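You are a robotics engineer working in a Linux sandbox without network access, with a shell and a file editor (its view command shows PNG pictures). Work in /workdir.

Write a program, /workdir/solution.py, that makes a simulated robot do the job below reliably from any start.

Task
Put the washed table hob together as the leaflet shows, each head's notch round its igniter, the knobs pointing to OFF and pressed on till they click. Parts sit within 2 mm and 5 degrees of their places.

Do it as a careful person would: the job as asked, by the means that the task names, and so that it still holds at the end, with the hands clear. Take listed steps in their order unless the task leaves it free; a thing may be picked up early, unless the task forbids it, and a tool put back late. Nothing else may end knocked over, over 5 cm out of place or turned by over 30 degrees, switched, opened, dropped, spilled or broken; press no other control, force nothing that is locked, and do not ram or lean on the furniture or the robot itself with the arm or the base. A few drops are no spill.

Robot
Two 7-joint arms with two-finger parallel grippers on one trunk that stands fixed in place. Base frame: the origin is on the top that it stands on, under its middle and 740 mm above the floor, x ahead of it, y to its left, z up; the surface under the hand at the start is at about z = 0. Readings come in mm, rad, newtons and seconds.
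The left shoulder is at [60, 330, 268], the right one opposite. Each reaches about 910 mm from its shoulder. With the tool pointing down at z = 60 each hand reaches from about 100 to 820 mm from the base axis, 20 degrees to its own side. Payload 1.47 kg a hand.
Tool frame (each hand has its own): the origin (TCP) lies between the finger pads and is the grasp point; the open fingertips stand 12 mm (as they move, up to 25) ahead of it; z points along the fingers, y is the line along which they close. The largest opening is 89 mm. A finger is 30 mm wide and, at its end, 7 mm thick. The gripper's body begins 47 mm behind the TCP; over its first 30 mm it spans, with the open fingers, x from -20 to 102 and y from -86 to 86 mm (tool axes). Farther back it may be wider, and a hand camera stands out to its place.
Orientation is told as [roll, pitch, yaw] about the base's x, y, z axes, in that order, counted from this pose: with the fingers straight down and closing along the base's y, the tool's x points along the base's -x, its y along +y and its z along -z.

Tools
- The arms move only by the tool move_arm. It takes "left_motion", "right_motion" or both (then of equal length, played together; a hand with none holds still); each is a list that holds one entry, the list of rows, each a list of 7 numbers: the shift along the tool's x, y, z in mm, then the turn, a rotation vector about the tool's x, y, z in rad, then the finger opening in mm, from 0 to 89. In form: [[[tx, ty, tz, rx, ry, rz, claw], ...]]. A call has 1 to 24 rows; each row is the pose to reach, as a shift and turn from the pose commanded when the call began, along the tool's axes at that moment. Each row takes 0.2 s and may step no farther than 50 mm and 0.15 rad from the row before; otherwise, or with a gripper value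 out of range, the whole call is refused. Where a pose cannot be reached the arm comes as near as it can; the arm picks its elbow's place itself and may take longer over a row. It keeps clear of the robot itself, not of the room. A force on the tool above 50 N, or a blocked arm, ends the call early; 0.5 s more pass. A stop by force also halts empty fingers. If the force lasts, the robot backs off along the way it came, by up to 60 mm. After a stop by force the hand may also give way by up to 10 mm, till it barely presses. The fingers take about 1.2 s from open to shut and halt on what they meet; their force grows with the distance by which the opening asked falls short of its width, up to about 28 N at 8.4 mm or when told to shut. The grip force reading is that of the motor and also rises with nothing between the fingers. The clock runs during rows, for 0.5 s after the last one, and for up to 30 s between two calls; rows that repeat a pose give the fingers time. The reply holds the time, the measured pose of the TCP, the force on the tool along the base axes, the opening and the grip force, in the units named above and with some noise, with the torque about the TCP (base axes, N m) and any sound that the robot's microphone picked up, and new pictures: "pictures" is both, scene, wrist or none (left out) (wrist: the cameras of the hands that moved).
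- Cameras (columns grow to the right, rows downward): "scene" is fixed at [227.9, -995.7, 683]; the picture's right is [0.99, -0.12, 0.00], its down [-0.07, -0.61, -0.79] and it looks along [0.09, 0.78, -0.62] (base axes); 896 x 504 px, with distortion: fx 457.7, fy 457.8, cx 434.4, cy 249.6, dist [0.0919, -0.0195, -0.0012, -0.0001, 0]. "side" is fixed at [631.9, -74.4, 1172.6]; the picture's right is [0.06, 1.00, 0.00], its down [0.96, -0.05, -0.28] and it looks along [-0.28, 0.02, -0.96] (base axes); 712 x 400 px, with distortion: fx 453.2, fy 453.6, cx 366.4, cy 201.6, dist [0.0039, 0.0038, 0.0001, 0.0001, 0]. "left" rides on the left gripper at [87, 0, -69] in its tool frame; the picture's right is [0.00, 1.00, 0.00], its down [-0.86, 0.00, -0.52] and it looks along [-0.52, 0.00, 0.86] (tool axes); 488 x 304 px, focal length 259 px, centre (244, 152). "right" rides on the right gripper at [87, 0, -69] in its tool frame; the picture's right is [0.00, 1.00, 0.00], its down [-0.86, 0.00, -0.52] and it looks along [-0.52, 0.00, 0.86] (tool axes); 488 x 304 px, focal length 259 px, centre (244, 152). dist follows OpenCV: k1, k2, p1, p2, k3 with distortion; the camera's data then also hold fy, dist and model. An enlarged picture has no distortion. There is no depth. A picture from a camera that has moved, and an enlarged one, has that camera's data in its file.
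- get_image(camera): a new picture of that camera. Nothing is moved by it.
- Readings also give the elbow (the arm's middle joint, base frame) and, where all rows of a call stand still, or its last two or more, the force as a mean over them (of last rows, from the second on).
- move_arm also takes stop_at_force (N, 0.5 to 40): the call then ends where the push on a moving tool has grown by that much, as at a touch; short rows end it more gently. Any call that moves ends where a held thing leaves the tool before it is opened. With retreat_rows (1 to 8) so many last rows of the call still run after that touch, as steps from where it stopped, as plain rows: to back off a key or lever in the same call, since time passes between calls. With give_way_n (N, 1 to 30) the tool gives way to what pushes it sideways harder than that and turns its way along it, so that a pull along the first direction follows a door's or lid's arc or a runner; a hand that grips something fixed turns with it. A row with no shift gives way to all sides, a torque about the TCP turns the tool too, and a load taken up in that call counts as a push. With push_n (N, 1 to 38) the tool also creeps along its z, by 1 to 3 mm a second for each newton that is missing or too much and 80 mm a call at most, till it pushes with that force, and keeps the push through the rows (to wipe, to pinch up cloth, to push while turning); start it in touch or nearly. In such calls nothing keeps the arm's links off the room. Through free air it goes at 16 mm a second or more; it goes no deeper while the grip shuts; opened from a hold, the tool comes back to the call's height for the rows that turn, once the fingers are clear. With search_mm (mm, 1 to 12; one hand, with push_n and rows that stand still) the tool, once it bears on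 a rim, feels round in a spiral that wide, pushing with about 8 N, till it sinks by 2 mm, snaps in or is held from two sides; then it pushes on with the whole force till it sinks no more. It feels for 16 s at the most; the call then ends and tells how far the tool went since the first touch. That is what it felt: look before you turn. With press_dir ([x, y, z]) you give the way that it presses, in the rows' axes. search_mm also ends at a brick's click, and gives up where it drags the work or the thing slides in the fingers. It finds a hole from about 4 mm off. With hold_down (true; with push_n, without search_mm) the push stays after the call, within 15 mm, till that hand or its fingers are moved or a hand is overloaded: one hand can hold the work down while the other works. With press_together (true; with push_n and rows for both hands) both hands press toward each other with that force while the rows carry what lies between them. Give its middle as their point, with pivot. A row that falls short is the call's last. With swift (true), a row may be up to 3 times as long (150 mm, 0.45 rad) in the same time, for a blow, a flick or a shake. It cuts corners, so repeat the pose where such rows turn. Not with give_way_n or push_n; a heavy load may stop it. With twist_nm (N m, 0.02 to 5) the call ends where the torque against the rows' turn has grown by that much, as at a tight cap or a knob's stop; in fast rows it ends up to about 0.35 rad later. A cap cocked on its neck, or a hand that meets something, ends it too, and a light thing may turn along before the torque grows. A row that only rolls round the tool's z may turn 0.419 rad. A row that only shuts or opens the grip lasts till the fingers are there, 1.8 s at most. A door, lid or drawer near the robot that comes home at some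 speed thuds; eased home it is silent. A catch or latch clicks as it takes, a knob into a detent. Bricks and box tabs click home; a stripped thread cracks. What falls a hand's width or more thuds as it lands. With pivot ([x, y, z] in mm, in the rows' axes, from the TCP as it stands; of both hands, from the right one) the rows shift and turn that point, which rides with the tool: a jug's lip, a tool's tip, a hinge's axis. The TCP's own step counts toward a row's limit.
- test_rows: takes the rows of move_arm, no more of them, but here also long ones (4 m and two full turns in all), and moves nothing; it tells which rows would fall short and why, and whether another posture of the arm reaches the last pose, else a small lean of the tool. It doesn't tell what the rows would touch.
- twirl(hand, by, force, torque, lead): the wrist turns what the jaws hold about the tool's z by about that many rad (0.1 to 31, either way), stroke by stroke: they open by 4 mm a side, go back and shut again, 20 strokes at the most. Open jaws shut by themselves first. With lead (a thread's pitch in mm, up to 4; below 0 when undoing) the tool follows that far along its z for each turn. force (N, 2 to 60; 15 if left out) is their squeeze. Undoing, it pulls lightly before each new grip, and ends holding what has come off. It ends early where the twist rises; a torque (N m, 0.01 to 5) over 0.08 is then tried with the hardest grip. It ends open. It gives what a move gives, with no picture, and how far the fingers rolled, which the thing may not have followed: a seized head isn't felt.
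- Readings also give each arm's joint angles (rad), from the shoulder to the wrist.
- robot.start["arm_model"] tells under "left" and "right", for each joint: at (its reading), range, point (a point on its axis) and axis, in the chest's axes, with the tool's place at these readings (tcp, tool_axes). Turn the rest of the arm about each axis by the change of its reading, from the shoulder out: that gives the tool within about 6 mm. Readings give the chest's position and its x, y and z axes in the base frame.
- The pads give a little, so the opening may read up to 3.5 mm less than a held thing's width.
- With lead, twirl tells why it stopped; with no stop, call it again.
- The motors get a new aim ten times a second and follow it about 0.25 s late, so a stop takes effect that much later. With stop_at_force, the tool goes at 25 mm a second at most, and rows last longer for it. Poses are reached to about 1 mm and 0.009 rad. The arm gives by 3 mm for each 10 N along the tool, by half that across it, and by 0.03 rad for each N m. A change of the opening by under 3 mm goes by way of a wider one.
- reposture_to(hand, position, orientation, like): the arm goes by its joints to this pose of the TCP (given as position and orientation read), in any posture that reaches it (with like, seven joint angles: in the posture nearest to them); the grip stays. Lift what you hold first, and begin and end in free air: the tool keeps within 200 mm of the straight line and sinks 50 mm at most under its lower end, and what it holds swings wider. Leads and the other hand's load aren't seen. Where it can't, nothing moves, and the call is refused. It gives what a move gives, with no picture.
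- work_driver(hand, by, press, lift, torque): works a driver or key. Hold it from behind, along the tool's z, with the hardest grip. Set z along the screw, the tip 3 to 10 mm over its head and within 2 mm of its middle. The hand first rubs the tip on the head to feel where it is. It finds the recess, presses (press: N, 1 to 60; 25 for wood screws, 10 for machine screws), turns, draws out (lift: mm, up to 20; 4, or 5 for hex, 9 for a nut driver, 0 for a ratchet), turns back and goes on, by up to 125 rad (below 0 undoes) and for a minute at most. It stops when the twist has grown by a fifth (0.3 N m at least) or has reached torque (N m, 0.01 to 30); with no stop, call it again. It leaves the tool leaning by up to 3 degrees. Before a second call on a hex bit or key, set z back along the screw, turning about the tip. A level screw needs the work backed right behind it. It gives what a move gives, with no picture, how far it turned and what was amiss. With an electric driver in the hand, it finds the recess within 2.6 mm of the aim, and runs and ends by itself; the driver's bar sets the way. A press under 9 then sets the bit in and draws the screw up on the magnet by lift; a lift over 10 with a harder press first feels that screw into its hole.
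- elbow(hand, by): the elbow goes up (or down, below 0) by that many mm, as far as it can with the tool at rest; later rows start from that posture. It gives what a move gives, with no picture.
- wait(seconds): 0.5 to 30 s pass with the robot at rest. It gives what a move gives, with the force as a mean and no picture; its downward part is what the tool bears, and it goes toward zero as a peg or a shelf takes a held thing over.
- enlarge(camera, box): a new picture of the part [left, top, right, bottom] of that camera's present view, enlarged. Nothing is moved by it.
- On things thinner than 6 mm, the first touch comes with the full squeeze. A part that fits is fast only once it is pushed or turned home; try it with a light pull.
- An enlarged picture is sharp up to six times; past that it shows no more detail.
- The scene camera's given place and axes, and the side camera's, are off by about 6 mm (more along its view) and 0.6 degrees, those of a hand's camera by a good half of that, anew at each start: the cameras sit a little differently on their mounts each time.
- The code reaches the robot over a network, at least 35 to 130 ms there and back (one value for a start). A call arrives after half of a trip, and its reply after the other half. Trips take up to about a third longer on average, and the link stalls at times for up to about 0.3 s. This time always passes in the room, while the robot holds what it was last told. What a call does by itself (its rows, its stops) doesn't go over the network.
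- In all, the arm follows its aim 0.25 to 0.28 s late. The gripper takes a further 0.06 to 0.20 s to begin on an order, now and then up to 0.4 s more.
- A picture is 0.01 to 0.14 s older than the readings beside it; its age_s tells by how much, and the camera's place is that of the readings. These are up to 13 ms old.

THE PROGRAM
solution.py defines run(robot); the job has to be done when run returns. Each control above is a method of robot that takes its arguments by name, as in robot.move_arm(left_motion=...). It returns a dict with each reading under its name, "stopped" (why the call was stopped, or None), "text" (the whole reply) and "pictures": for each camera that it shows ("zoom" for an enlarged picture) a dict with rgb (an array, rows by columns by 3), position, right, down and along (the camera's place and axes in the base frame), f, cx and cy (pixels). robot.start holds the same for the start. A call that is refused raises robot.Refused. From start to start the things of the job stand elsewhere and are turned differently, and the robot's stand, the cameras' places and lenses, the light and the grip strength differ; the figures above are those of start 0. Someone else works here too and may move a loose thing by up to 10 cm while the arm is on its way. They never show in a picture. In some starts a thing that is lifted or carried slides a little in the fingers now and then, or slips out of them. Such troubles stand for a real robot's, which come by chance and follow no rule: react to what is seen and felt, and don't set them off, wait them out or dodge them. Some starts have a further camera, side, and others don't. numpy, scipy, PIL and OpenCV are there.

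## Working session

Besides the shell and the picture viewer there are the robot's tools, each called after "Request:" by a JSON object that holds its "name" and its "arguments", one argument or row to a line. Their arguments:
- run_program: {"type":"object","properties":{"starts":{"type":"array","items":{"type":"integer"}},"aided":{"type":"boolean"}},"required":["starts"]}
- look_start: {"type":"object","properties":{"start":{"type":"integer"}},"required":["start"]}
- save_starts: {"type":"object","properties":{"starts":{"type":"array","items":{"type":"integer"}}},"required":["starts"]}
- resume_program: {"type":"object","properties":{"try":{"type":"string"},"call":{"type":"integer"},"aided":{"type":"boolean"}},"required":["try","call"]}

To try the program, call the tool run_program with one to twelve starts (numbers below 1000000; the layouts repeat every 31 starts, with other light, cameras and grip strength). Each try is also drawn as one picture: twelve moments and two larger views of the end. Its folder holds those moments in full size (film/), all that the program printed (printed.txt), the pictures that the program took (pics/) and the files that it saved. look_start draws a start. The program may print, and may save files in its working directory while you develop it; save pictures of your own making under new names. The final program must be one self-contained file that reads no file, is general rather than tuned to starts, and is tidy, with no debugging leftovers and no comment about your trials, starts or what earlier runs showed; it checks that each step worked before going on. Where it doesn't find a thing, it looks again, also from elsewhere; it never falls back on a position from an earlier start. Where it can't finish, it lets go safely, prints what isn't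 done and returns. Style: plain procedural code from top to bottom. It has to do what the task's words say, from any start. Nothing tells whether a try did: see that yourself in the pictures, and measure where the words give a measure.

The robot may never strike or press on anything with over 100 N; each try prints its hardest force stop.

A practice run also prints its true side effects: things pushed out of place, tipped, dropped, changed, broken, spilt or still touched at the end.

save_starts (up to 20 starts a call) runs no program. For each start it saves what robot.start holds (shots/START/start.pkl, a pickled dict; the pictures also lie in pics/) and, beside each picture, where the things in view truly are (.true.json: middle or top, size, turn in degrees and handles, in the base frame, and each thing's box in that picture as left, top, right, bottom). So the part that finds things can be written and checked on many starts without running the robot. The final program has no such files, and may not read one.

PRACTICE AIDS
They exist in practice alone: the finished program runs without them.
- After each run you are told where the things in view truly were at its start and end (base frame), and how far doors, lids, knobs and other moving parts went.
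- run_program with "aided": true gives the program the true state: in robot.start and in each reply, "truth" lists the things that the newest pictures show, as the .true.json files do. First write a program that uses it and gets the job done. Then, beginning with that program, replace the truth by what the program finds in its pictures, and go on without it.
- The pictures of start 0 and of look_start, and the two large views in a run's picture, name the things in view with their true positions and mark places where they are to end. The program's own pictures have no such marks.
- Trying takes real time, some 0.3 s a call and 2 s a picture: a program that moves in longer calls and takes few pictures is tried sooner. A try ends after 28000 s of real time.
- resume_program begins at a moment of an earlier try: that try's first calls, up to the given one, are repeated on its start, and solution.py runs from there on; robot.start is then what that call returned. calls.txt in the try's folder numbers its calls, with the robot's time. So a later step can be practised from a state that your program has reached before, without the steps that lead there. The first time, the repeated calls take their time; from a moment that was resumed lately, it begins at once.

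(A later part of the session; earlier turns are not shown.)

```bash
    """A low way to goal that keeps the hand and its load off everything; None if there is none."""
    points = hand_points(max(arm.width, arm.opening))
    if arm.load is not None:
        points = np.vstack([points, placed(arm.load.held, outline(arm.load.form))])
    ways = []
    for margin in (24, 9, 0):
        heights = np.maximum(height_map(world, margin) + 22, 70)
        for bulge in (0, -50, 50, -110, 110):
            poses = swing(arm, arm.aim, goal, bulge, arm.roll)
            lift = np.maximum(0, intrusion(heights, poses, points))
            distance = abs(np.arange(len(lift))[:, None] - np.arange(len(lift)))
            lift = (lift[None] - 28 * np.maximum(distance - 1, 0)).max(1)
            poses[:, 2, 3] += lift
            if lift.max() < 320 and np.isfinite(strain(arm, poses[1:-1]) if bulge else 0).all():
                ways.append((lift.max() + lift.mean() + 0.3 * abs(bulge) + 8 * (24 - margin), poses))
    if not ways:
        return None
    way = [arm.aim]
    for where in (*min(ways, key=lambda way: way[0])[1], goal):
        if not np.allclose(where, way[-1], atol=1e-3):
            way += straight(way[-1], where)
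    return way[1:] + [goal]


def park(world, arm):
    """Takes the hand up and out to its own side."""
    if not arm.parked:
        bearing = 60 * DEG * arm.side
        position = (arm.shoulder[0] + 310 * np.cos(bearing), arm.shoulder[1] + 310 * np.sin(bearing), 360)
        way = route(world, arm, tool_pose(position, bearing + np.pi))
        arm.parked = way is not None and move(arm, way)


def make_room(world, arm):
    for other in world.arms:
        if other is not arm:
            park(world, other)


def travel(world, arm, goal, opening=None):
    """Brings the tool to goal, with the other arm out of the way; True if it got there."""
    make_room(world, arm)
    if opening is not None:
        arm.opening = float(min(opening, 89.0))
    way = route(world, arm, goal)
    return way is not None and move(arm, way)


def look_at(world, arm, point, distance, leans=(0, 15, -15, 31), roll=np.pi):
    """Brings the camera to that distance from a point and faces it; True if it got there."""
    tools = np.array([tool_pose((0, 0, 0), yaw * DEG, lean * DEG) for yaw, lean in lattice(range(0, 360, 10), leans)])
    cameras = tools @ arm.mount
    tools[:, :3, 3] = point - distance * cameras[:, :3, 2] - cameras[:, :3, 3]
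    cost = 0.3 * strain(arm, tools) + abs(roll_of(arm, tools) - roll) + np.tile(np.arange(len(leans)), 36) * 0.6
    cost[intrusion(np.maximum(height_map(world, 24) + 22, 70), tools, hand_points(89)) > 0] = np.inf
    return np.isfinite(cost.min()) and travel(world, arm, tools[cost.argmin()], 89)


EOF
cat > g_survey.py <<'EOF'
# ------------------------------------------------------------------ survey

# Where an arm looks down from: distance and bearing from its shoulder, camera height.
FIRST_LOOKS = ((410, -50, 540), (410, 5, 540), (400, 60, 520))
MORE_LOOKS = ((260, -85, 480), (270, -20, 480), (260, 100, 480), (520, -25, 480), (520, 30, 480), (260, 40, 480))


def look_down(world, arm, looks):
    shots = []
    for distance, bearing, height in looks:
        point = arm.shoulder * (1, 1, 0) + distance * pose(yaw=bearing * DEG * arm.side)[:3, 0]
        if look_at(world, arm, point, height, (31, 20)):
            shots.append(shoot(arm))
    return shots


def calibrate(world):
    """Measures the hob and the true mounts of both hand cameras together; True if the pictures agree."""
    form, close = hob_shape(), []
    for arm in world.arms:
        wide = []
        for size, roll in zip(list(SEATS) * 2, (70, 150, 210, 290)):
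            seat, spindle = (placed(world.hob, np.array([(*spots[size], 70.0)]))[0] for spots in (SEATS, SPINDLES))
            if look_at(world, arm, (seat + spindle) / 2, 210, roll=roll * DEG):
                wide.append(shoot(arm))
                close += [shoot_close(arm, seat, 46), shoot_close(arm, spindle, 32)]
        if len(wide) < 2:
            return False
        adjust(world, form, [arm], wide, (12, 8, 5, 3, 2, 1.5))
        arm.calibrated = True
    return adjust(world, form, world.arms, close, (3, 2, 1.2, 0.7, 0.5)) > 0.45


def adjust(world, form, arms, shots, reaches):
    """Shifts the hob's pose and these arms' camera mounts so that the shots fit best; gives the quality."""
    first = {arm.name: 3 + 6 * k for k, arm in enumerate(arms)}

    def hob_for(values):
        return world.hob @ pose((values[0], values[1], 0), values[2])

    def pose_for(values, view):
        return view.camera @ between(view.camera @ twist(values[first[view.arm.name]:]), hob_for(values))

    spread = (8, 8, 0.04) + (5, 5, 5, 0.008, 0.008, 0.008) * len(arms)
    values, quality = align(form, [make_view(shot) for shot in shots], pose_for, spread, reaches)
    world.hob = hob_for(values)
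    for arm in arms:
        arm.mount = arm.mount @ twist(values[first[arm.name]:])
    return quality


def note_parts(world, shots):
    """Gives every loose part that the shots show its place, on the table or on the hob's plate."""
    loose = [part for part in world.parts if not part.done and part.held is None]
    forms = list({id(part.form): part.form for part in loose}.values())
    seen = []
    for view in map(make_view, shots):
        seen += sightings(view, forms, world.leaflet)
    seen = [one for one in pooled(seen) if one.weight > 0.55 and not over_hob(world, one.where, -10)]
    seen = [one for one in seen if all(apart(one.where, place) > 15 for place in world.empty)]
    for form in forms:
        takers = [part for part in loose if part.form is form]
        for one in [one for one in seen if one.form is form][:len(takers)]:
            part = min(takers, key=lambda part: 150 if part.where is None else apart(part.where, one.where))
            takers = [other for other in takers if other is not part]
            if part.where is None or (one.weight > 0.65 and 12 < apart(part.where, one.where) < 150):
                part.where = one.where


def over_hob(world, where, margin):
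    x, y = between(world.hob, where)[:2, 3]
    return abs(x) < 175 + margin and abs(y) < 115 + margin


def survey(world):
    """Finds the hob, the leaflet and the parts, and calibrates the cameras; False if the hob isn't found."""
    shots = []
    for looks in (FIRST_LOOKS, MORE_LOOKS):
        for arm in world.arms:
            new = look_down(world, arm, looks)
            if new and looks is FIRST_LOOKS:
                arm.tint = wood_tint([make_view(shot) for shot in new])
            shots += new
        views = [make_view(shot) for shot in shots]
        if world.leaflet is None:
            world.leaflet = find_leaflet(views)
        if world.hob is None:
            world.hob = find_hob(views)
            if world.hob is not None and not calibrate(world):
                world.hob = None
        if world.hob is not None:
            note_parts(world, shots)
            if world.leaflet is not None and all(part.where is not None for part in world.parts):
                break
    return world.hob is not None


def look_for(world, part, near):
    """Looks for a lost part, first round the place near and then all over the table; True if it is found."""
    arms = sorted(world.arms, key=lambda arm: np.linalg.norm(near[:2] - arm.shoulder[:2]))
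    for arm, roll in ((arms[0], 180), (arms[0], 90), (arms[0], 270), (arms[1], 180)):
        if look_at(world, arm, near * (1, 1, 0), 360, (31, 15, 0), roll * DEG):
            note_parts(world, [shoot(arm)])
            if part.where is not None:
                return True
    for looks in (FIRST_LOOKS, MORE_LOOKS):
        for arm in arms:
            note_parts(world, look_down(world, arm, looks))
            if part.where is not None:
                return True
    return False


EOF
cat > h_plan.py <<'EOF'
# ---------------------------------------------------------------- planning

HOVER = 80.0
ABOVE_SEAT = 45.0


def grip(width, tips, turn, lean=0.0, offset=0.0, cost=0.0):
    """A grasp: the tool's pose in the part's frame, with the fingertips' lowest corner at height tips."""
    tool = tool_pose((-12 * np.sin(lean), offset, tips + 13 * abs(np.sin(lean))), 0.0, lean)
    tool = pose(yaw=turn) @ tool @ pose((0, 0, -tip_reach(width)))
    return Record(tool=tool, width=width, opening=width + 18, cost=cost + 3 * abs(lean))


def grips_for(form, exact):
    """The ways to hold a part; exact ones leave its marks in the camera's sight."""
    turns = np.arange(0, 360, 15) * DEG
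    leans = np.array([0, -10, 10, -19, 19, -27]) * DEG
    if form.kind == "dish":
        return [grip(4.5, 4.5, turn, offset=side * (form.radius - 1.8)) for turn in turns for side in (-1, 1)]
    if form.kind == "support":
        return [grip(38.2, 45.5, turn) for turn in turns[::6]]
    if form.kind == "knob":
        return ([grip(11.8, 15.5, turn) for turn in turns[::12]] +
                [grip(35.0, 2.5, turn, lean, cost=1.5) for turn in turns for lean in leans])
    if form.kind == "head":
        return [grip(2 * form.radius + 1, 9.8, turn, lean, cost=0.5 * abs(turn - np.pi) * exact)
                for turn in turns for lean in leans if not exact or abs(turn - np.pi) < 50 * DEG]
    return [grip(2 * form.radius, 2.5 if form.kind == "ring" else 6.8, turn, lean) for turn in turns for lean in leans]


def goal_of(world, part, size):
    """Where the part belongs on the hob's side of that size."""
    z, yaw = STEPS[part.form.kind]
    return world.hob @ pose((*(SPINDLES if part.form.kind == "knob" else SEATS)[size], z), yaw)


def open_goals(world, part):
    if part.form.size:
        return [goal_of(world, part, part.form.size)]
    goals = [goal_of(world, part, size) for size in SPINDLES]
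    return [goal for goal in goals if not any(other.done and apart(other.where, goal) < 20 for other in world.parts)]


def stack_at(world, where):
    return [part for part in world.parts if part.where is not None and apart(part.where, where) < 15]


def access(arm, maps, tools, opening, rise):
    """The cost of bringing the tool down to each pose from rise mm above it."""
    points = hand_points(opening)
    cost = strain(arm, tools) + 0.3 * strain(arm, raised(tools, rise))
    cost += np.where(intrusion(maps[0], tools, points) > 0, np.inf, 0.0)
    return cost + sum(0.7 * (intrusion(heights, tools, points) > 0) for heights in maps[1:])


def margin_maps(world, without):
    return [height_map(world, margin, without) for margin in (6, 15, 27)]


def plans_for(world, part, start, goal, exact, period):
    """All ways to take the part from start to goal, turned by any multiple of period; the best first."""
    at_start = margin_maps(world, [part] + stack_at(world, start))
    at_goal = margin_maps(world, [part] + stack_at(world, goal))
    goals = np.array([goal @ pose(yaw=angle) for angle in np.arange(0, TURN - 0.01, period or 15 * DEG)])
    plans = []
    for arm in world.arms:
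        for hold in grips_for(part.form, exact):
            tool = start @ hold.tool
            cost = hold.cost + 0.3 * arm.parked + float(access(arm, at_start, tool, hold.opening, HOVER))
            if np.isfinite(cost):
                cost += 0.1 * abs(wrapped(heading(tool) - heading(arm.aim)))
                cost += sum(2.0 for other, failed in part.failures
                            if other is arm and abs(wrapped(heading(tool) - heading(failed))) < 25 * DEG)
                costs = access(arm, at_goal, goals @ hold.tool, hold.opening - 5, ABOVE_SEAT)
                costs += 0.1 * abs(roll_of(arm, goals @ hold.tool) - roll_of(arm, tool))
                if np.isfinite(costs.min()):
                    plans.append(Record(arm=arm, grip=hold, goal=goals[costs.argmin()], final=exact,
                                        cost=cost + costs.min()))
    return sorted(plans, key=lambda plan: plan.cost)


def direct_plans(world, part, start):
    plans = [plan for goal in open_goals(world, part)
             for plan in plans_for(world, part, start, goal, True, part.form.period)]
    return sorted(plans, key=lambda plan: plan.cost)


def free_spots(world, part, near):
    """Bare places among the things on the table where the part can be put down, the nearest first."""
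    spots = lattice(np.arange(130, 600, 35), span(700, 35))
    crowded = pick_pixels(height_map(world, part.form.radius + 45, [part]), (spots - MAP_CORNER) / CELL) > 0
    spots = spots[~crowded & (spots[:, 1] > world.table[0]) & (spots[:, 1] < world.table[1])]
    return [pose((x, y, 0)) for x, y in sorted(spots, key=lambda spot: np.linalg.norm(spot - near[:2, 3]))]


def relay_plans(world, part):
    """Ways to a place on the table from which the part can go to the hob in one move."""
    goals = open_goals(world, part)
    placers = [arm for arm in world.arms
               if any(np.linalg.norm(goal[:2, 3] - arm.shoulder[:2]) < 680 for goal in goals)]
    spots = [spot for spot in free_spots(world, part, part.where)
             if any(250 < np.linalg.norm(spot[:2, 3] - arm.shoulder[:2]) < 620 for arm in placers)]
    for spot in spots[:40:3]:
        for angle in np.arange(0, part.form.period or 1.0, 60 * DEG):
            if direct_plans(world, part, spot @ pose(yaw=angle)):
                plans = plans_for(world, part, part.where, spot @ pose(yaw=angle), False, part.form.period)
                if plans:
                    yield from plans[:3]


def reachable(world, part, plan):
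    """Asks the robot whether the arm can follow the plan from where it is now."""
    arm, grasp, release = plan.arm, part.where @ plan.grip.tool, plan.goal @ plan.grip.tool
    make_room(world, arm)
    hover, above = raised(grasp, HOVER), raised(release, ABOVE_SEAT)
    first, second = swing(arm, arm.aim, hover, roll=arm.roll), swing(arm, hover, above)
    poses = [*raised(first[4:-1:6], 60), hover, grasp, hover, *raised(second[4:-1:6], 60), above, release]
    reply = arm.robot.test_rows(**{arm.name + "_motion": [rows_to(arm, poses)]})
    return "every row is in reach" in reply["text"]


def choose_plan(world, part):
    """The best plan that the arm can follow: straight to the hob if possible, else by way of the table."""
    for plans in (direct_plans(world, part, part.where), relay_plans(world, part)):
        for _, plan in zip(range(16), plans):
            if reachable(world, part, plan):
                return plan
    return None


EOF
cat > i_steps.py <<'EOF'
# ------------------------------------------------------------------- steps

FLAT = (3, 3, 0.01, 1e-4, 1e-4, 0.1)
LOOSE = (2.5, 2.5, 2.5, 0.06, 0.06, 0.1)


def middle_of(form, where):
    return (where @ pose((0, 0, form.height / 2)))[:3, 3]


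def close_view(arm, form, where, extra):
    return make_view(shoot_close(arm, middle_of(form, where), form.radius + extra))


def best_fit(form, view, guesses, spread):
    """Fits the shape from the first guess and from the most promising others; gives pose and quality."""
    merit = edge_match([view], form.top, guesses, 2.5)
    starts = [guesses[0]]
    for index in np.argsort(-merit)[:40]:
        if len(starts) < 4 and all(abs(untwist(between(start, guesses[index])) * (1, 1, 1, 30, 30, 0)).max() > 3
                                   for start in starts):
            starts.append(guesses[index])
    fits = [fit(form, [view], start, spread, (2.5, 1.5)) for start in starts]
    where = max(fits, key=lambda result: result[1])[0]
    return fit(form, [view], turned_to_fit(form, [view], where, 1.0), spread, (1.5, 1.0, 0.7, 0.5))


def measure_standing(arm, form, guess):
    """The pose of a part that stands near guess, by a close picture; None if it isn't there."""
    view = close_view(arm, form, guess, 20)
    guesses = np.array([guess] + [pose((x, y, 0)) @ guess for x, y in lattice(span(18, 2), span(18, 2))])
    where, quality = best_fit(form, view, guesses, FLAT)
    return where if quality > 0.5 and looks_right(view, form, where) else None


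def measure_held(arm, part):
    """The part's pose in the tool frame, by a close picture; None if it cannot be made out."""
    guess = arm.tool @ part.held
    view = close_view(arm, part.form, guess, 10)
    pads = arm.tool @ pose((0, 0, tip_reach(arm.width) - 5))
    slides = lattice(span(10, 2.5), [0], np.arange(-2.5, 11, 2.5), [0], span(24, 8) * DEG, [0])
    guesses = np.array([guess] + [pads @ twist(slide) @ between(pads, guess) for slide in slides])
    where, quality = best_fit(part.form, view, guesses, LOOSE)
    where = where @ pose(yaw=like(part.form, guess, where))
    return between(arm.tool, where) if quality > 0.45 else None


def like(form, guess, where):
    """The turn about its axis, of those that leave a shape the same, which brings where nearest to guess."""
    angle = heading(between(where, guess))
    return form.period * round(angle / form.period) if form.period else angle


def measure_seated(arm, form, goal):
    """The pose of a part that was set down at goal, by a close picture; None if it isn't there."""
    view = close_view(arm, form, goal, 14)
    shifts = lattice(span(6, 2), span(6, 2), [0, 3, 6, 9], span(8, 8) * DEG, span(8, 8) * DEG, [0])
    where, quality = best_fit(form, view, np.array([goal] + [goal @ twist(shift) for shift in shifts]), LOOSE)
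    return where @ pose(yaw=like(form, goal, where)) if quality > 0.45 and looks_right(view, form, where) else None


def sits_right(where, goal):
    error = between(goal, where)
    return (np.hypot(*error[:2, 3]) < 1.7 and abs(error[2, 3]) < 2.0 and tilt(error) < 3.5 * DEG
            and abs(heading(error)) < 3.8 * DEG)


def lose(part, arm):
    """Notes that the part is not where it was thought to be, and where to look for it first."""
    part.last_seen = part.where[:3, 3] if part.where is not None else (arm.tool @ part.held)[:3, 3]
    part.where = part.held = arm.load = None


def approach(world, part):
    """Brings a hand over the part and measures it there; gives the plan to go on with, or None."""
    for _ in range(4):
        plan = choose_plan(world, part)
        if plan is None:
            return None
        arm, hold, expected = plan.arm, plan.grip, part.where
        if not travel(world, arm, raised(expected @ hold.tool, HOVER), hold.opening):
            part.failures.append((arm, expected @ hold.tool))
            continue
        measure = measure_seated if expected[2, 3] > PLATE_Z - 5 else measure_standing
        where = measure(arm, part.form, expected)
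        if where is None:
            lose(part, arm)
            return None
        part.where = where @ pose(yaw=like(part.form, expected, where))
        if apart(where, expected) < 6 and abs(heading(between(expected, part.where))) < 5 * DEG:
            return plan
    return None


def pick_up(part, plan):
    """Goes down, grips the part and lifts it; True if the fingers hold it."""
    arm, hold = plan.arm, plan.grip
    grasp = part.where @ hold.tool
    ready = raised(grasp, max(part.form.height + 8 - (grasp[2, 3] - part.where[2, 3] - tip_reach(hold.opening)), 12))
    if go(arm, ready, step=20, stop_at_force=8) and settle(arm, ready, 0.7) and go(arm, grasp, step=5, stop_at_force=6):
        set_fingers(arm, 0)
        if -4 < arm.width - hold.width < 3:
            part.held, part.where, arm.load = np.linalg.inv(hold.tool), None, part
            if go(arm, raised(grasp, 40), step=15) and still_held(arm, hold):
                return True
            lose(part, arm)
        set_fingers(arm, hold.opening)
    part.failures.append((arm, grasp))
    go(arm, raised(arm.aim, max(0, grasp[2, 3] + HOVER - arm.aim[2, 3])))
    return False


def still_held(arm, hold):
    return abs(arm.width - hold.width) < min(5, hold.width - 1.5)


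def lower_onto(arm, part, goal):
    """Lowers the held part by touch, feeling for its seat if it stops short; gives the height left."""
    tool = goal @ np.linalg.inv(part.held)
    if go(arm, raised(tool, 19), step=12, stop_at_force=8) and settle(arm, raised(tool, 19), 0.4):
        go(arm, raised(tool, -4), step=3, stop_at_force=6)
    return arm.tool[2, 3] - tool[2, 3]


def press(arm, force, **options):
    """Pushes straight down with that force."""
    down = [float(value) for value in -arm.aim[2, :3]]
    move(arm, [arm.aim] * 8, push_n=force, press_dir=down, **options)
    arm.aim = frame(arm.tool[:3, 3], arm.aim[:3, :3])


def seat(arm, part, goal):
    """Sets the held part on its place on the hob; a knob is pressed on till it clicks."""
    short = lower_onto(arm, part, goal)
    clicked = "snap" in arm.heard
    if short > 2.0 and not clicked and arm.width > 1.5:
        press(arm, 9, search_mm=3)
        clicked = "snap" in arm.heard
    if part.form.kind == "knob" and not clicked and arm.width > 1.5:
        press(arm, 22)
        clicked = "snap" in arm.heard
    part.clicked = part.clicked or clicked


def let_go(arm, part, hold):
    """Opens the fingers and draws the hand back to where its camera sees the part."""
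    part.where, part.held, arm.load = arm.tool @ part.held, None, None
    set_fingers(arm, arm.width + 13)
    go(arm, raised(arm.aim, 20), step=10)
    go(arm, raised(arm.aim, HOVER - 20), hold.opening)


def put_down(world, part, plan):
    """Carries the held part to the plan's goal, sets it down and checks how it stands."""
    arm, hold, goal = plan.arm, plan.grip, plan.goal
    arrived = travel(world, arm, raised(goal @ hold.tool, ABOVE_SEAT))
    if not still_held(arm, hold):
        return lose(part, arm)
    held = measure_held(arm, part) if arrived else None
    if held is not None:
        part.held = held
    if plan.final and held is not None:
        seat(arm, part, goal)
    else:
        lower_onto(arm, part, goal)
    let_go(arm, part, hold)
    where = (measure_seated if plan.final else measure_standing)(arm, part.form, goal)
    if where is None:
        return lose(part, arm)
    part.where = where
    part.done = plan.final and sits_right(where, goal) and (part.form.kind != "knob" or part.clicked)


def put_on_hob(world, part):
    """Works on one part until it sits in its place; True if it does."""
    for _ in range(8):
        if part.where is None and not look_for(world, part, part.last_seen):
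            return False
        plan = approach(world, part)
        if plan is not None and pick_up(part, plan):
            put_down(world, part, plan)
        if part.done:
            return True
    return False


def make_parts():
    """The parts in the order of the leaflet's steps."""
    forms = [make(size) for make in (dish_shape, head_shape, ring_shape, cap_shape, support_shape) for size in SEATS]
    return [Record(form=form, where=None, held=None, done=False, clicked=False, failures=[],
                   last_seen=np.array([300.0, 0.0, 0.0])) for form in forms + [knob_shape()] * 2]


def run(robot):
    world = Record(arms=[make_arm(robot, "left"), make_arm(robot, "right")], parts=make_parts(),
                   hob=None, leaflet=None, empty=[])
    if survey(world):
        across = [world.hob[1, 3]] + [part.where[1, 3] for part in world.parts if part.where is not None]
        world.table = (min(across), max(across))
        for part in world.parts:
            if not put_on_hob(world, part):
                break
    else:
        print("The hob was not found.")
    for arm in world.arms:
        park(world, arm)
    missing = [f"{part.form.size} {part.form.kind}".strip() for part in world.parts if not part.done]
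    print("Not done: " + ", ".join(missing) + "." if missing else "The hob is put together.")
EOF
cat > /workdir/dev/hooks.py <<'EOF'


# ===================== development hooks (not part of the final program) =====================
import pickle as _pk, time as _time, traceback as _tb
_D=Record(n=0,t=0.0,log=open('log.txt','w'),ctx='',world=None,last=None,short=[],slips=0)
def _log(*a):
    _D.log.write(f'{_D.t:6.1f} '+' '.join(str(x) for x in a)+'\n'); _D.log.flush()
def _fmt(T):
    if T is None: return 'None'
    return f'({T[0,3]:.1f},{T[1,3]:.1f},{T[2,3]:.1f} y{heading(T)/DEG:.1f} t{min(tilt(T),np.pi-tilt(T))/DEG:.1f})'
def _err(A,B):
    if A is None or B is None: return 'None'
    e=untwist(between(A,B)); return '['+' '.join(f'{x:.1f}' for x in e[:3])+' |'+' '.join(f'{x/DEG:.1f}' for x in e[3:])+']'
def _wrap(name,after=None,before=None):
    f=globals()[name]
    def g(*a,**k):
        s=before(*a,**k) if before else None
        r=f(*a,**k)
        if after: after(r,s,*a,**k)
        return r
    globals()[name]=g
def _nm(f): return (f.size[:1].upper()+f.kind)
def _readings(r,s,arm,reply):
    _D.t=reply['time_s']
    ex={k:v for k,v in reply.items() if any(w in k for w in('reach','heard','short','felt','search','block','clear'))}
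    st=reply.get('stopped')
    if st and 'as much as was asked' in st: st=None
    if st or ex: _log('   !',arm.name,_fmt(arm.tool),'w',arm.width,'F',arm.force,str(st)[:110],str(ex)[:260])
    if st and 'left the tool' in st: _D.short.append('SLIP:'+_D.ctx)
_wrap('take_readings',_readings)
def _shot(r,s,arm,*a):
    _D.n+=1; p={k:r.picture[k] for k in('rgb','f','cx','cy')}
    p.update(hand=arm.name,tool=r.tool,width=r.width,mount=arm.mount,arm=dict(name=arm.name,mount=arm.mount,tint=arm.tint,calibrated=arm.calibrated),extra=None)
    _D.last=(f's{_D.n:03d}.pkl',p); _pk.dump(p,open(_D.last[0],'wb'))
_wrap('shoot',_shot); _wrap('shoot_close',_shot)
def _tag(**k):
    _D.last[1]['extra']=k; _pk.dump(_D.last[1],open(_D.last[0],'wb'))
def _bf(r,s,*a,**k): _D.fit=r
_wrap('best_fit',_bf)
def _meas(tag):
    def h(r,s,arm,form,guess):
        _tag(tag=tag,kind=form.kind,size=form.size,guess=guess,fit=_D.fit[0],q=_D.fit[1],ok=r is not None)
        _log(' ',tag,_D.last[0],f'q{_D.fit[1]:.2f}',_fmt(r),'vs guess',_err(guess,r if r is not None else _D.fit[0]))
    return h
_wrap('measure_standing',_meas('standing')); _wrap('measure_seated',_meas('seated'))
def _held(r,s,arm,part):
    _tag(tag='held',kind=part.form.kind,size=part.form.size,guess=arm.tool@part.held,fit=_D.fit[0],q=_D.fit[1],ok=r is not None)
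    d='None' if r is None else _err(np.eye(4),pose(-part.held[:3,3])@r@np.linalg.inv(part.held)@pose(part.held[:3,3]))
    _log('  held',_D.last[0],f'q{_D.fit[1]:.2f}','w',arm.width,'slide(tool)',d)
_wrap('measure_held',_held)
_wrap('adjust',lambda r,s,world,form,arms,shots,reaches:_log('adjust',[a.name for a in arms],len(shots),f'q{r:.2f}',_fmt(world.hob),*[_err(a.mount0,a.mount) for a in arms]))
def _ma(r,s,*a): r.mount0=r.mount
_wrap('make_arm',_ma)
def _sv(r,s,world):
    _D.world=world; _log('survey',r,'hob',_fmt(world.hob),'leaflet',_fmt(world.leaflet),*[_nm(p.form)+('?' if p.where is None else f'({p.where[0,3]:.0f},{p.where[1,3]:.0f})') for p in world.parts])
_wrap('survey',_sv)
def _plan(r,s,world,part):
    if r is None: return _log(' plan None')
    T=part.where@r.grip.tool; _log(' plan',r.arm.name,'final' if r.final else 'RELAY',f'cost{r.cost:.1f} w{r.grip.width:.0f}',_fmt(T),f'roll{roll_of(r.arm,T)/DEG:.0f}->',_fmt(r.goal@r.grip.tool),f'roll{roll_of(r.arm,r.goal@r.grip.tool)/DEG:.0f}')
    if not r.final: _D.short.append('relay:'+_D.ctx)
_wrap('choose_plan',_plan)
def _reach(r,s,world,part,plan):
    if not r: _log('   unreachable',plan.arm.name,_fmt(part.where@plan.grip.tool),_D.tr[:200])
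_wrap('reachable',_reach)
def _b(world,part): _D.ctx=_nm(part.form); _log('==',_D.ctx,_fmt(part.where)); _D.picks=0
def _a(r,s,world,part):
    if not r or _D.picks>1: _D.short.append(f'{_D.ctx}:{_D.picks}picks'+('' if r else ':FAILED'))
_wrap('put_on_hob',_a,_b)
def _pu(r,s,part,plan): _D.picks+=1; _log('  pick',r,'w',plan.arm.width)
_wrap('pick_up',_pu)
_wrap('lower_onto',lambda r,s,arm,part,goal:_log(f'  lowered short {r:.1f}','xy err',(arm.tool@part.held-goal)[:2,3].round(1),'F',arm.force,'w',arm.width))
def _pr(r,s,arm,force,**k): _log('  press',force,k,'moved',(arm.tool-s)[:3,3].round(1),'F',arm.force); _D.short.append('press:'+_D.ctx)
_wrap('press',_pr,lambda arm,*a,**k:arm.tool)
def _lf(r,s,world,part,near): _log('  look_for',r,'near',near.round(),_fmt(part.where)); _D.short.append('search:'+_D.ctx)
_wrap('look_for',_lf)
def _rt(r,s,world,arm,goal):
    if r is None: _log('   no route',arm.name,_fmt(arm.aim),_fmt(goal))
    elif arm.load is not None: _log('  carry rows',len(r),'top',round(max(T[2,3] for T in r)))
_wrap('route',_rt)
_run=run
def run(robot):
    tr=robot.test_rows
    class R:
        def __getattr__(s,k): return getattr(robot,k)
        def test_rows(s,**k):
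            r=tr(**k); _D.tr=r['text']; return r
    try: _run(R())
    except Exception: _log(_tb.format_exc()); print(_tb.format_exc()[-700:])
    print(*_D.short); _log('END',*_D.short)
EOF
cat > /workdir/dev/build.sh <<'EOF'
#!/bin/bash
# usage: build.sh [final]
cd /workdir; cat src/[a-z]_*.py > solution.py
[ "$1" = final ] || cat dev/hooks.py >> solution.py
python3 -m py_compile solution.py && wc -l solution.py
EOF
chmod +x /workdir/dev/build.sh; /workdir/dev/build.sh
cat > /workdir/dev/t_plan.py <<'EOF'
from off import *
def mkworld(s):
    T=truth(s); arms=[Record(name=n,side=k,shoulder=np.array([60,330.*k,268]),parked=False,aim=tool_pose((300,300*k,300),np.pi),load=None,width=89,opening=89,roll=np.pi) for n,k in(('left',1),('right',-1))]
    w=Record(arms=arms,parts=make_parts(),hob=[P for k,z,P in T if k=='hob'][0],leaflet=([P@pose(yaw=90*DEG) for k,z,P in T if k=='leaflet']+[pose((600,-200,0))])[0],empty=[])
    for k,z,P in T:
        for p in w.parts:
            if p.where is None and p.form.kind==k and p.form.size==z: p.where=P; break
    ys=[p.where[1,3] for p in w.parts if p.where is not None]; w.table=(min(ys),max(ys)); return w
if __name__=='__main__':
  for s in (map(int,sys.argv[1:]) if sys.argv[1:] else range(31)):
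    w=mkworld(s); out=[]; t=time.time()
    for p in w.parts:
        if p.where is None: continue
        for leg in range(2):
            pl=(direct_plans(w,p,p.where) or [next(relay_plans(w,p),None)])[0]
            nm=p.form.size[:1].upper()+p.form.kind
            if pl is None: out.append(f'NOPLAN {nm} {p.where[:2,3]}'); p.where=open_goals(w,p)[0]; break
            a=pl.arm; G=p.where@pl.grip.tool; a.aim=raised(G,40); a.roll=roll_of(a,G); a.width=pl.grip.width; a.opening=0; a.load=p; p.held=np.linalg.inv(pl.grip.tool); w0=p.where; p.where=None
            way=route(w,a,raised(pl.goal@pl.grip.tool,ABOVE_SEAT)); top=max((T@p.held)[2,3] for T in way) if way else -1; a.load=None; p.held=None
            lean=(np.pi-tilt(G))/DEG
            if not pl.final or lean>1 or pl.cost>2.5 or top>165 or top<0: out.append(f"{'' if pl.final else 'RELAY '}{nm}{w0[:2,3].astype(int).tolist()} {a.name[0]} lean{lean:.0f} c{pl.cost:.1f} top{top:.0f};")
            p.where=pl.goal
            if pl.final: break
        p.done=True
    print(s,f'{time.time()-t:.0f}s',*out,flush=True)
EOF
cd /workdir/dev && timeout 560 python3 t_plan.py
```

```text
1336 solution.py
0 3s Scap[214, 364] r lean10 c0.7 top134;
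1 3s RELAY Shead[481, -153] r lean19 c3.8 top84; knob[54, -522] r lean10 c3.9 top131;
2 2s Scap[187, 339] l lean19 c1.5 top134;
3 3s Lhead[140, -87] l lean10 c0.9 top109; Sring[78, -243] r lean27 c2.6 top128;
4 3s Lring[167, 299] l lean27 c1.6 top128;
5 2s Lhead[233, -419] r lean10 c1.1 top109; Shead[194, 340] r lean0 c3.2 top109;
6 2s Shead[422, 740] l lean0 c2.7 top109; Sring[105, -38] l lean10 c2.3 top130; Lcap[582, -149] l lean10 c0.5 top134;
7 3s RELAY Shead[624, 22] r lean19 c2.0 top78; Lcap[604, -525] r lean19 c1.2 top152;
8 2s Shead[533, 290] l lean0 c2.7 top109; Lcap[153, -506] r lean10 c0.6 top134; knob[112, 229] l lean27 c4.1 top110;
9 3s Shead[530, 63] r lean0 c2.6 top109; Sring[136, -430] r lean19 c1.3 top128; Scap[50, 220] l lean27 c1.6 top134;
10 3s Lhead[543, -477] r lean10 c3.9 top109;
11 3s
12 2s Sring[119, -409] r lean27 c2.3 top128;
13 3s Shead[482, 288] l lean19 c3.1 top109; Lring[599, 40] r lean10 c1.8 top128; Scap[14, -137] r lean10 c1.6 top134; knob[517, -280] r lean0 c5.6 top142;
14 3s Lring[631, 155] l lean19 c2.4 top128; Sring[160, -402] r lean19 c1.5 top128;
15 2s knob[688, 122] l lean19 c4.2 top129; knob[637, -416] r lean27 c4.1 top142;
16 2s knob[126, -223] l lean0 c2.9 top110;
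17 3s Lhead[440, -519] r lean0 c3.8 top109;
18 3s Lhead[215, -376] l lean10 c1.9 top109; Shead[116, 143] l lean10 c2.4 top109;
19 3s Lhead[168, -253] r lean19 c1.8 top109; Lring[113, 232] l lean27 c2.4 top128; Sring[173, -337] r lean27 c1.5 top128;
20 3s Lhead[249, -301] r lean10 c0.7 top109; Shead[612, 340] l lean19 c5.2 top140; knob[639, -204] r lean10 c4.7 top143;
21 3s Lring[594, 549] l lean10 c0.7 top128; Scap[94, 491] l lean10 c1.0 top134; knob[691, -103] r lean0 c3.1 top143;
22 3s Lhead[214, -363] l lean10 c1.8 top109; Shead[435, 482] l lean10 c2.6 top109; Scap[133, 504] l lean10 c0.6 top134;
23 3s Shead[174, 500] l lean10 c2.4 top112;
24 3s
25 4s Shead[621, 69] r lean0 c4.0 top188; Scap[95, 222] l lean27 c1.9 top134; knob[527, -502] r lean10 c3.9 top145;
26 4s Lhead[190, -430] r lean19 c2.3 top109; Shead[241, 459] l lean0 c2.7 top111;
27 4s Lhead[117, 93] l lean0 c3.0 top109; Shead[612, 502] l lean10 c2.9 top109; Sring[622, -51] r lean19 c1.6 top128; Lcap[146, -54] l lean10 c0.8 top134;
28 3s Shead[200, 312] l lean19 c3.7 top109; Lring[190, 392] l lean19 c1.2 top128; knob[567, 320] l lean10 c4.6 top142;
29 3s Sring[79, -457] r lean19 c1.2 top128; Scap[197, 301] r lean10 c0.8 top134;
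30 4s Lhead[-4, -440] r lean19 c2.2 top109; knob[154, -589] r lean10 c3.6 top110;
```

Request:
{"name": "run_program", "arguments": {
  "starts": [0,1,3,7]
}}

```text
start 0: the program ran to its end; ended at 479 s after 258 calls; force stops 0; side effects: none; picture: runs/011_start0/film.png
truly, at the start (base frame, mm): table hob body middle [277.0, -73.0, 40.0], turned -2.0 degrees; large spill dish middle [256.0, 232.0, 8.0], turned 64.0 degrees; large burner head middle [220.0, -599.0, 12.0], turned 9.0 degrees; large flame ring middle [327.0, 387.0, 6.0], turned 126.0 degrees; large burner cap middle [524.0, -576.0, 8.0], turned 88.0 degrees; large pan support middle [416.0, -390.0, 28.0], turned -54.0 degrees; small spill dish middle [210.0, -299.0, 8.0], turned 7.0 degrees; small burner head middle [428.0, 359.0, 12.0], turned -54.0 degrees; small flame ring middle [274.0, -444.0, 6.0], turned 66.0 degrees; small burner cap middle [214.0, 364.0, 8.0], turned 88.0 degrees; small pan support middle [442.0, 185.0, 28.0], turned -117.0 degrees; hob knob middle [675.0, 128.0, 14.0], turned -32.0 degrees; hob knob middle [614.0, -528.0, 14.0], turned 142.0 degrees; table hob leaflet middle [657.0, -225.0, 133.0], turned -82.0 degrees
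truly, at the end (base frame, mm): table hob body middle [277.0, -73.0, 40.0], turned -2.0 degrees; large spill dish middle [192.0, -51.0, 70.0], turned 62.0 degrees; large burner head middle [193.0, -52.0, 75.0], turned -4.0 degrees; large flame ring middle [193.0, -53.0, 88.0], turned 49.0 degrees; large burner cap middle [193.0, -52.0, 96.0], turned 176.0 degrees; large pan support middle [416.0, -390.0, 28.0], turned -54.0 degrees; small spill dish middle [370.0, -58.0, 70.0], turned 36.0 degrees; small burner head middle [370.0, -57.0, 75.0], turned 1.0 degrees; small flame ring middle [370.0, -57.0, 88.0], turned 140.0 degrees; small burner cap middle [214.0, 364.0, 8.0], turned 88.0 degrees; small pan support middle [442.0, 185.0, 28.0], turned -117.0 degrees; hob knob middle [675.0, 128.0, 14.0], turned -32.0 degrees; hob knob middle [614.0, -528.0, 14.0], turned 142.0 degrees
Not done: large cap, small cap, large support, small support, knob, knob.
press:Lhead Lhead:2picks search:Lcap Lcap:1picks:FAILED

start 1: the program ran to its end; ended at 127 s after 62 calls; force stops 0; side effects: none; picture: runs/011_start1/film.png
truly, at the start (base frame, mm): table hob body middle [294.0, -200.0, 40.0], turned -90.0 degrees; large spill dish middle [196.0, 91.0, 8.0], turned -66.0 degrees; large burner head middle [143.0, -657.0, 12.0], turned 5.0 degrees; large flame ring middle [569.0, 190.0, 6.0], turned -164.0 degrees; large burner cap middle [441.0, -704.0, 8.0], turned 81.0 degrees; large pan support middle [388.0, -477.0, 28.0], turned -65.0 degrees; small spill dish middle [169.0, -460.0, 8.0], turned -111.0 degrees; small burner head middle [481.0, -153.0, 12.0], turned -54.0 degrees; small flame ring middle [349.0, -648.0, 6.0], turned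 -112.0 degrees; small burner cap middle [372.0, 211.0, 8.0], turned -128.0 degrees; small pan support middle [405.0, 70.0, 28.0], turned -119.0 degrees; hob knob middle [7.0, 114.0, 14.0], turned 77.0 degrees; hob knob middle [54.0, -522.0, 14.0], turned 79.0 degrees
truly, at the end (base frame, mm): table hob body middle [294.0, -200.0, 40.0], turned -90.0 degrees; large spill dish middle [196.0, 91.0, 8.0], turned -66.0 degrees; large burner head middle [143.0, -657.0, 12.0], turned 5.0 degrees; large flame ring middle [569.0, 190.0, 6.0], turned -164.0 degrees; large burner cap middle [441.0, -704.0, 8.0], turned 81.0 degrees; large pan support middle [388.0, -477.0, 28.0], turned -65.0 degrees; small spill dish middle [169.0, -460.0, 8.0], turned -111.0 degrees; small burner head middle [481.0, -153.0, 12.0], turned -54.0 degrees; small flame ring middle [349.0, -648.0, 6.0], turned -112.0 degrees; small burner cap middle [372.0, 211.0, 8.0], turned -128.0 degrees; small pan support middle [405.0, 70.0, 28.0], turned -119.0 degrees; hob knob middle [7.0, 114.0, 14.0], turned 77.0 degrees; hob knob middle [54.0, -522.0, 14.0], turned 79.0 degrees
The hob was not found.
Not done: large dish, small dish, large head, small head, large ring, small ring, large cap, small cap, large support, small support, knob, knob.

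start 3: the program ran to its end; ended at 498 s after 261 calls; force stops 0; side effects: none; picture: runs/011_start3/film.png
truly, at the start (base frame, mm): table hob body middle [256.0, 119.0, 40.0], turned 1.0 degrees; large spill dish middle [205.0, 446.0, 8.0], turned -36.0 degrees; large burner head middle [140.0, -87.0, 12.0], turned 56.0 degrees; large flame ring middle [379.0, 495.0, 6.0], turned -143.0 degrees; large burner cap middle [316.0, -387.0, 8.0], turned 17.0 degrees; large pan support middle [487.0, -232.0, 28.0], turned -110.0 degrees; small spill dish middle [245.0, -226.0, 8.0], turned 68.0 degrees; small burner head middle [192.0, 572.0, 12.0], turned 0.0 degrees; small flame ring middle [78.0, -243.0, 6.0], turned 110.0 degrees; small burner cap middle [470.0, 334.0, 8.0], turned 17.0 degrees; small pan support middle [564.0, 583.0, 28.0], turned -65.0 degrees; hob knob middle [513.0, 422.0, 14.0], turned -12.0 degrees; hob knob middle [540.0, -378.0, 14.0], turned -113.0 degrees; table hob leaflet middle [633.0, 109.0, 133.0], turned -88.0 degrees
truly, at the end (base frame, mm): table hob body middle [256.0, 119.0, 40.0], turned 1.0 degrees; large spill dish middle [172.0, 136.0, 70.0], turned -169.0 degrees; large burner head middle [171.0, 138.0, 79.0], turned 113.0 degrees; large flame ring middle [379.0, 495.0, 6.0], turned -143.0 degrees; large burner cap middle [316.0, -387.0, 8.0], turned 17.0 degrees; large pan support middle [487.0, -232.0, 28.0], turned -110.0 degrees; small spill dish middle [348.0, 141.0, 70.0], turned 69.0 degrees; small burner head middle [192.0, 572.0, 12.0], turned 0.0 degrees; small flame ring middle [78.0, -243.0, 6.0], turned 110.0 degrees; small burner cap middle [470.0, 334.0, 8.0], turned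 17.0 degrees; small pan support middle [564.0, 583.0, 28.0], turned -65.0 degrees; hob knob middle [513.0, 422.0, 14.0], turned -12.0 degrees; hob knob middle [540.0, -378.0, 14.0], turned -113.0 degrees
Not done: large head, small head, large ring, small ring, large cap, small cap, large support, small support, knob, knob.
search:Sdish press:Lhead press:Lhead press:Lhead press:Lhead press:Lhead press:Lhead press:Lhead press:Lhead Lhead:8picks:FAILED

start 7: the program ran to its end; ended at 350 s after 155 calls; force stops 0; side effects: none; picture: runs/011_start7/film.png
truly, at the start (base frame, mm): table hob body middle [344.0, -250.0, 40.0], turned -90.0 degrees; large spill dish middle [163.0, 48.0, 8.0], turned -80.0 degrees; large burner head middle [423.0, -698.0, 12.0], turned 41.0 degrees; large flame ring middle [322.0, 179.0, 6.0], turned -53.0 degrees; large burner cap middle [604.0, -525.0, 8.0], turned 115.0 degrees; large pan support middle [409.0, -574.0, 28.0], turned -90.0 degrees; small spill dish middle [127.0, -541.0, 8.0], turned 57.0 degrees; small burner head middle [624.0, 22.0, 12.0], turned 97.0 degrees; small flame ring middle [196.0, -726.0, 6.0], turned 3.0 degrees; small burner cap middle [155.0, 195.0, 8.0], turned 146.0 degrees; small pan support middle [439.0, 28.0, 28.0], turned -97.0 degrees; hob knob middle [441.0, 139.0, 14.0], turned -4.0 degrees; hob knob middle [542.0, -723.0, 14.0], turned 101.0 degrees; table hob leaflet middle [649.0, -248.0, 133.0], turned -90.0 degrees
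truly, at the end (base frame, mm): table hob body middle [344.0, -250.0, 40.0], turned -90.0 degrees; large spill dish middle [364.0, -165.0, 70.0], turned -125.0 degrees; large burner head middle [423.0, -698.0, 12.0], turned 41.0 degrees; large flame ring middle [322.0, 179.0, 6.0], turned -53.0 degrees; large burner cap middle [604.0, -525.0, 8.0], turned 115.0 degrees; large pan support middle [409.0, -574.0, 28.0], turned -90.0 degrees; small spill dish middle [127.0, -541.0, 8.0], turned 57.0 degrees; small burner head middle [624.0, 22.0, 12.0], turned 97.0 degrees; small flame ring middle [196.0, -726.0, 6.0], turned 3.0 degrees; small burner cap middle [155.0, 195.0, 8.0], turned 146.0 degrees; small pan support middle [439.0, 28.0, 28.0], turned -97.0 degrees; hob knob middle [441.0, 139.0, 14.0], turned -4.0 degrees; hob knob middle [542.0, -723.0, 14.0], turned 101.0 degrees
Not done: large dish, small dish, large head, small head, large ring, small ring, large cap, small cap, large support, small support, knob, knob.
search:Ldish Ldish:1picks:FAILED
```

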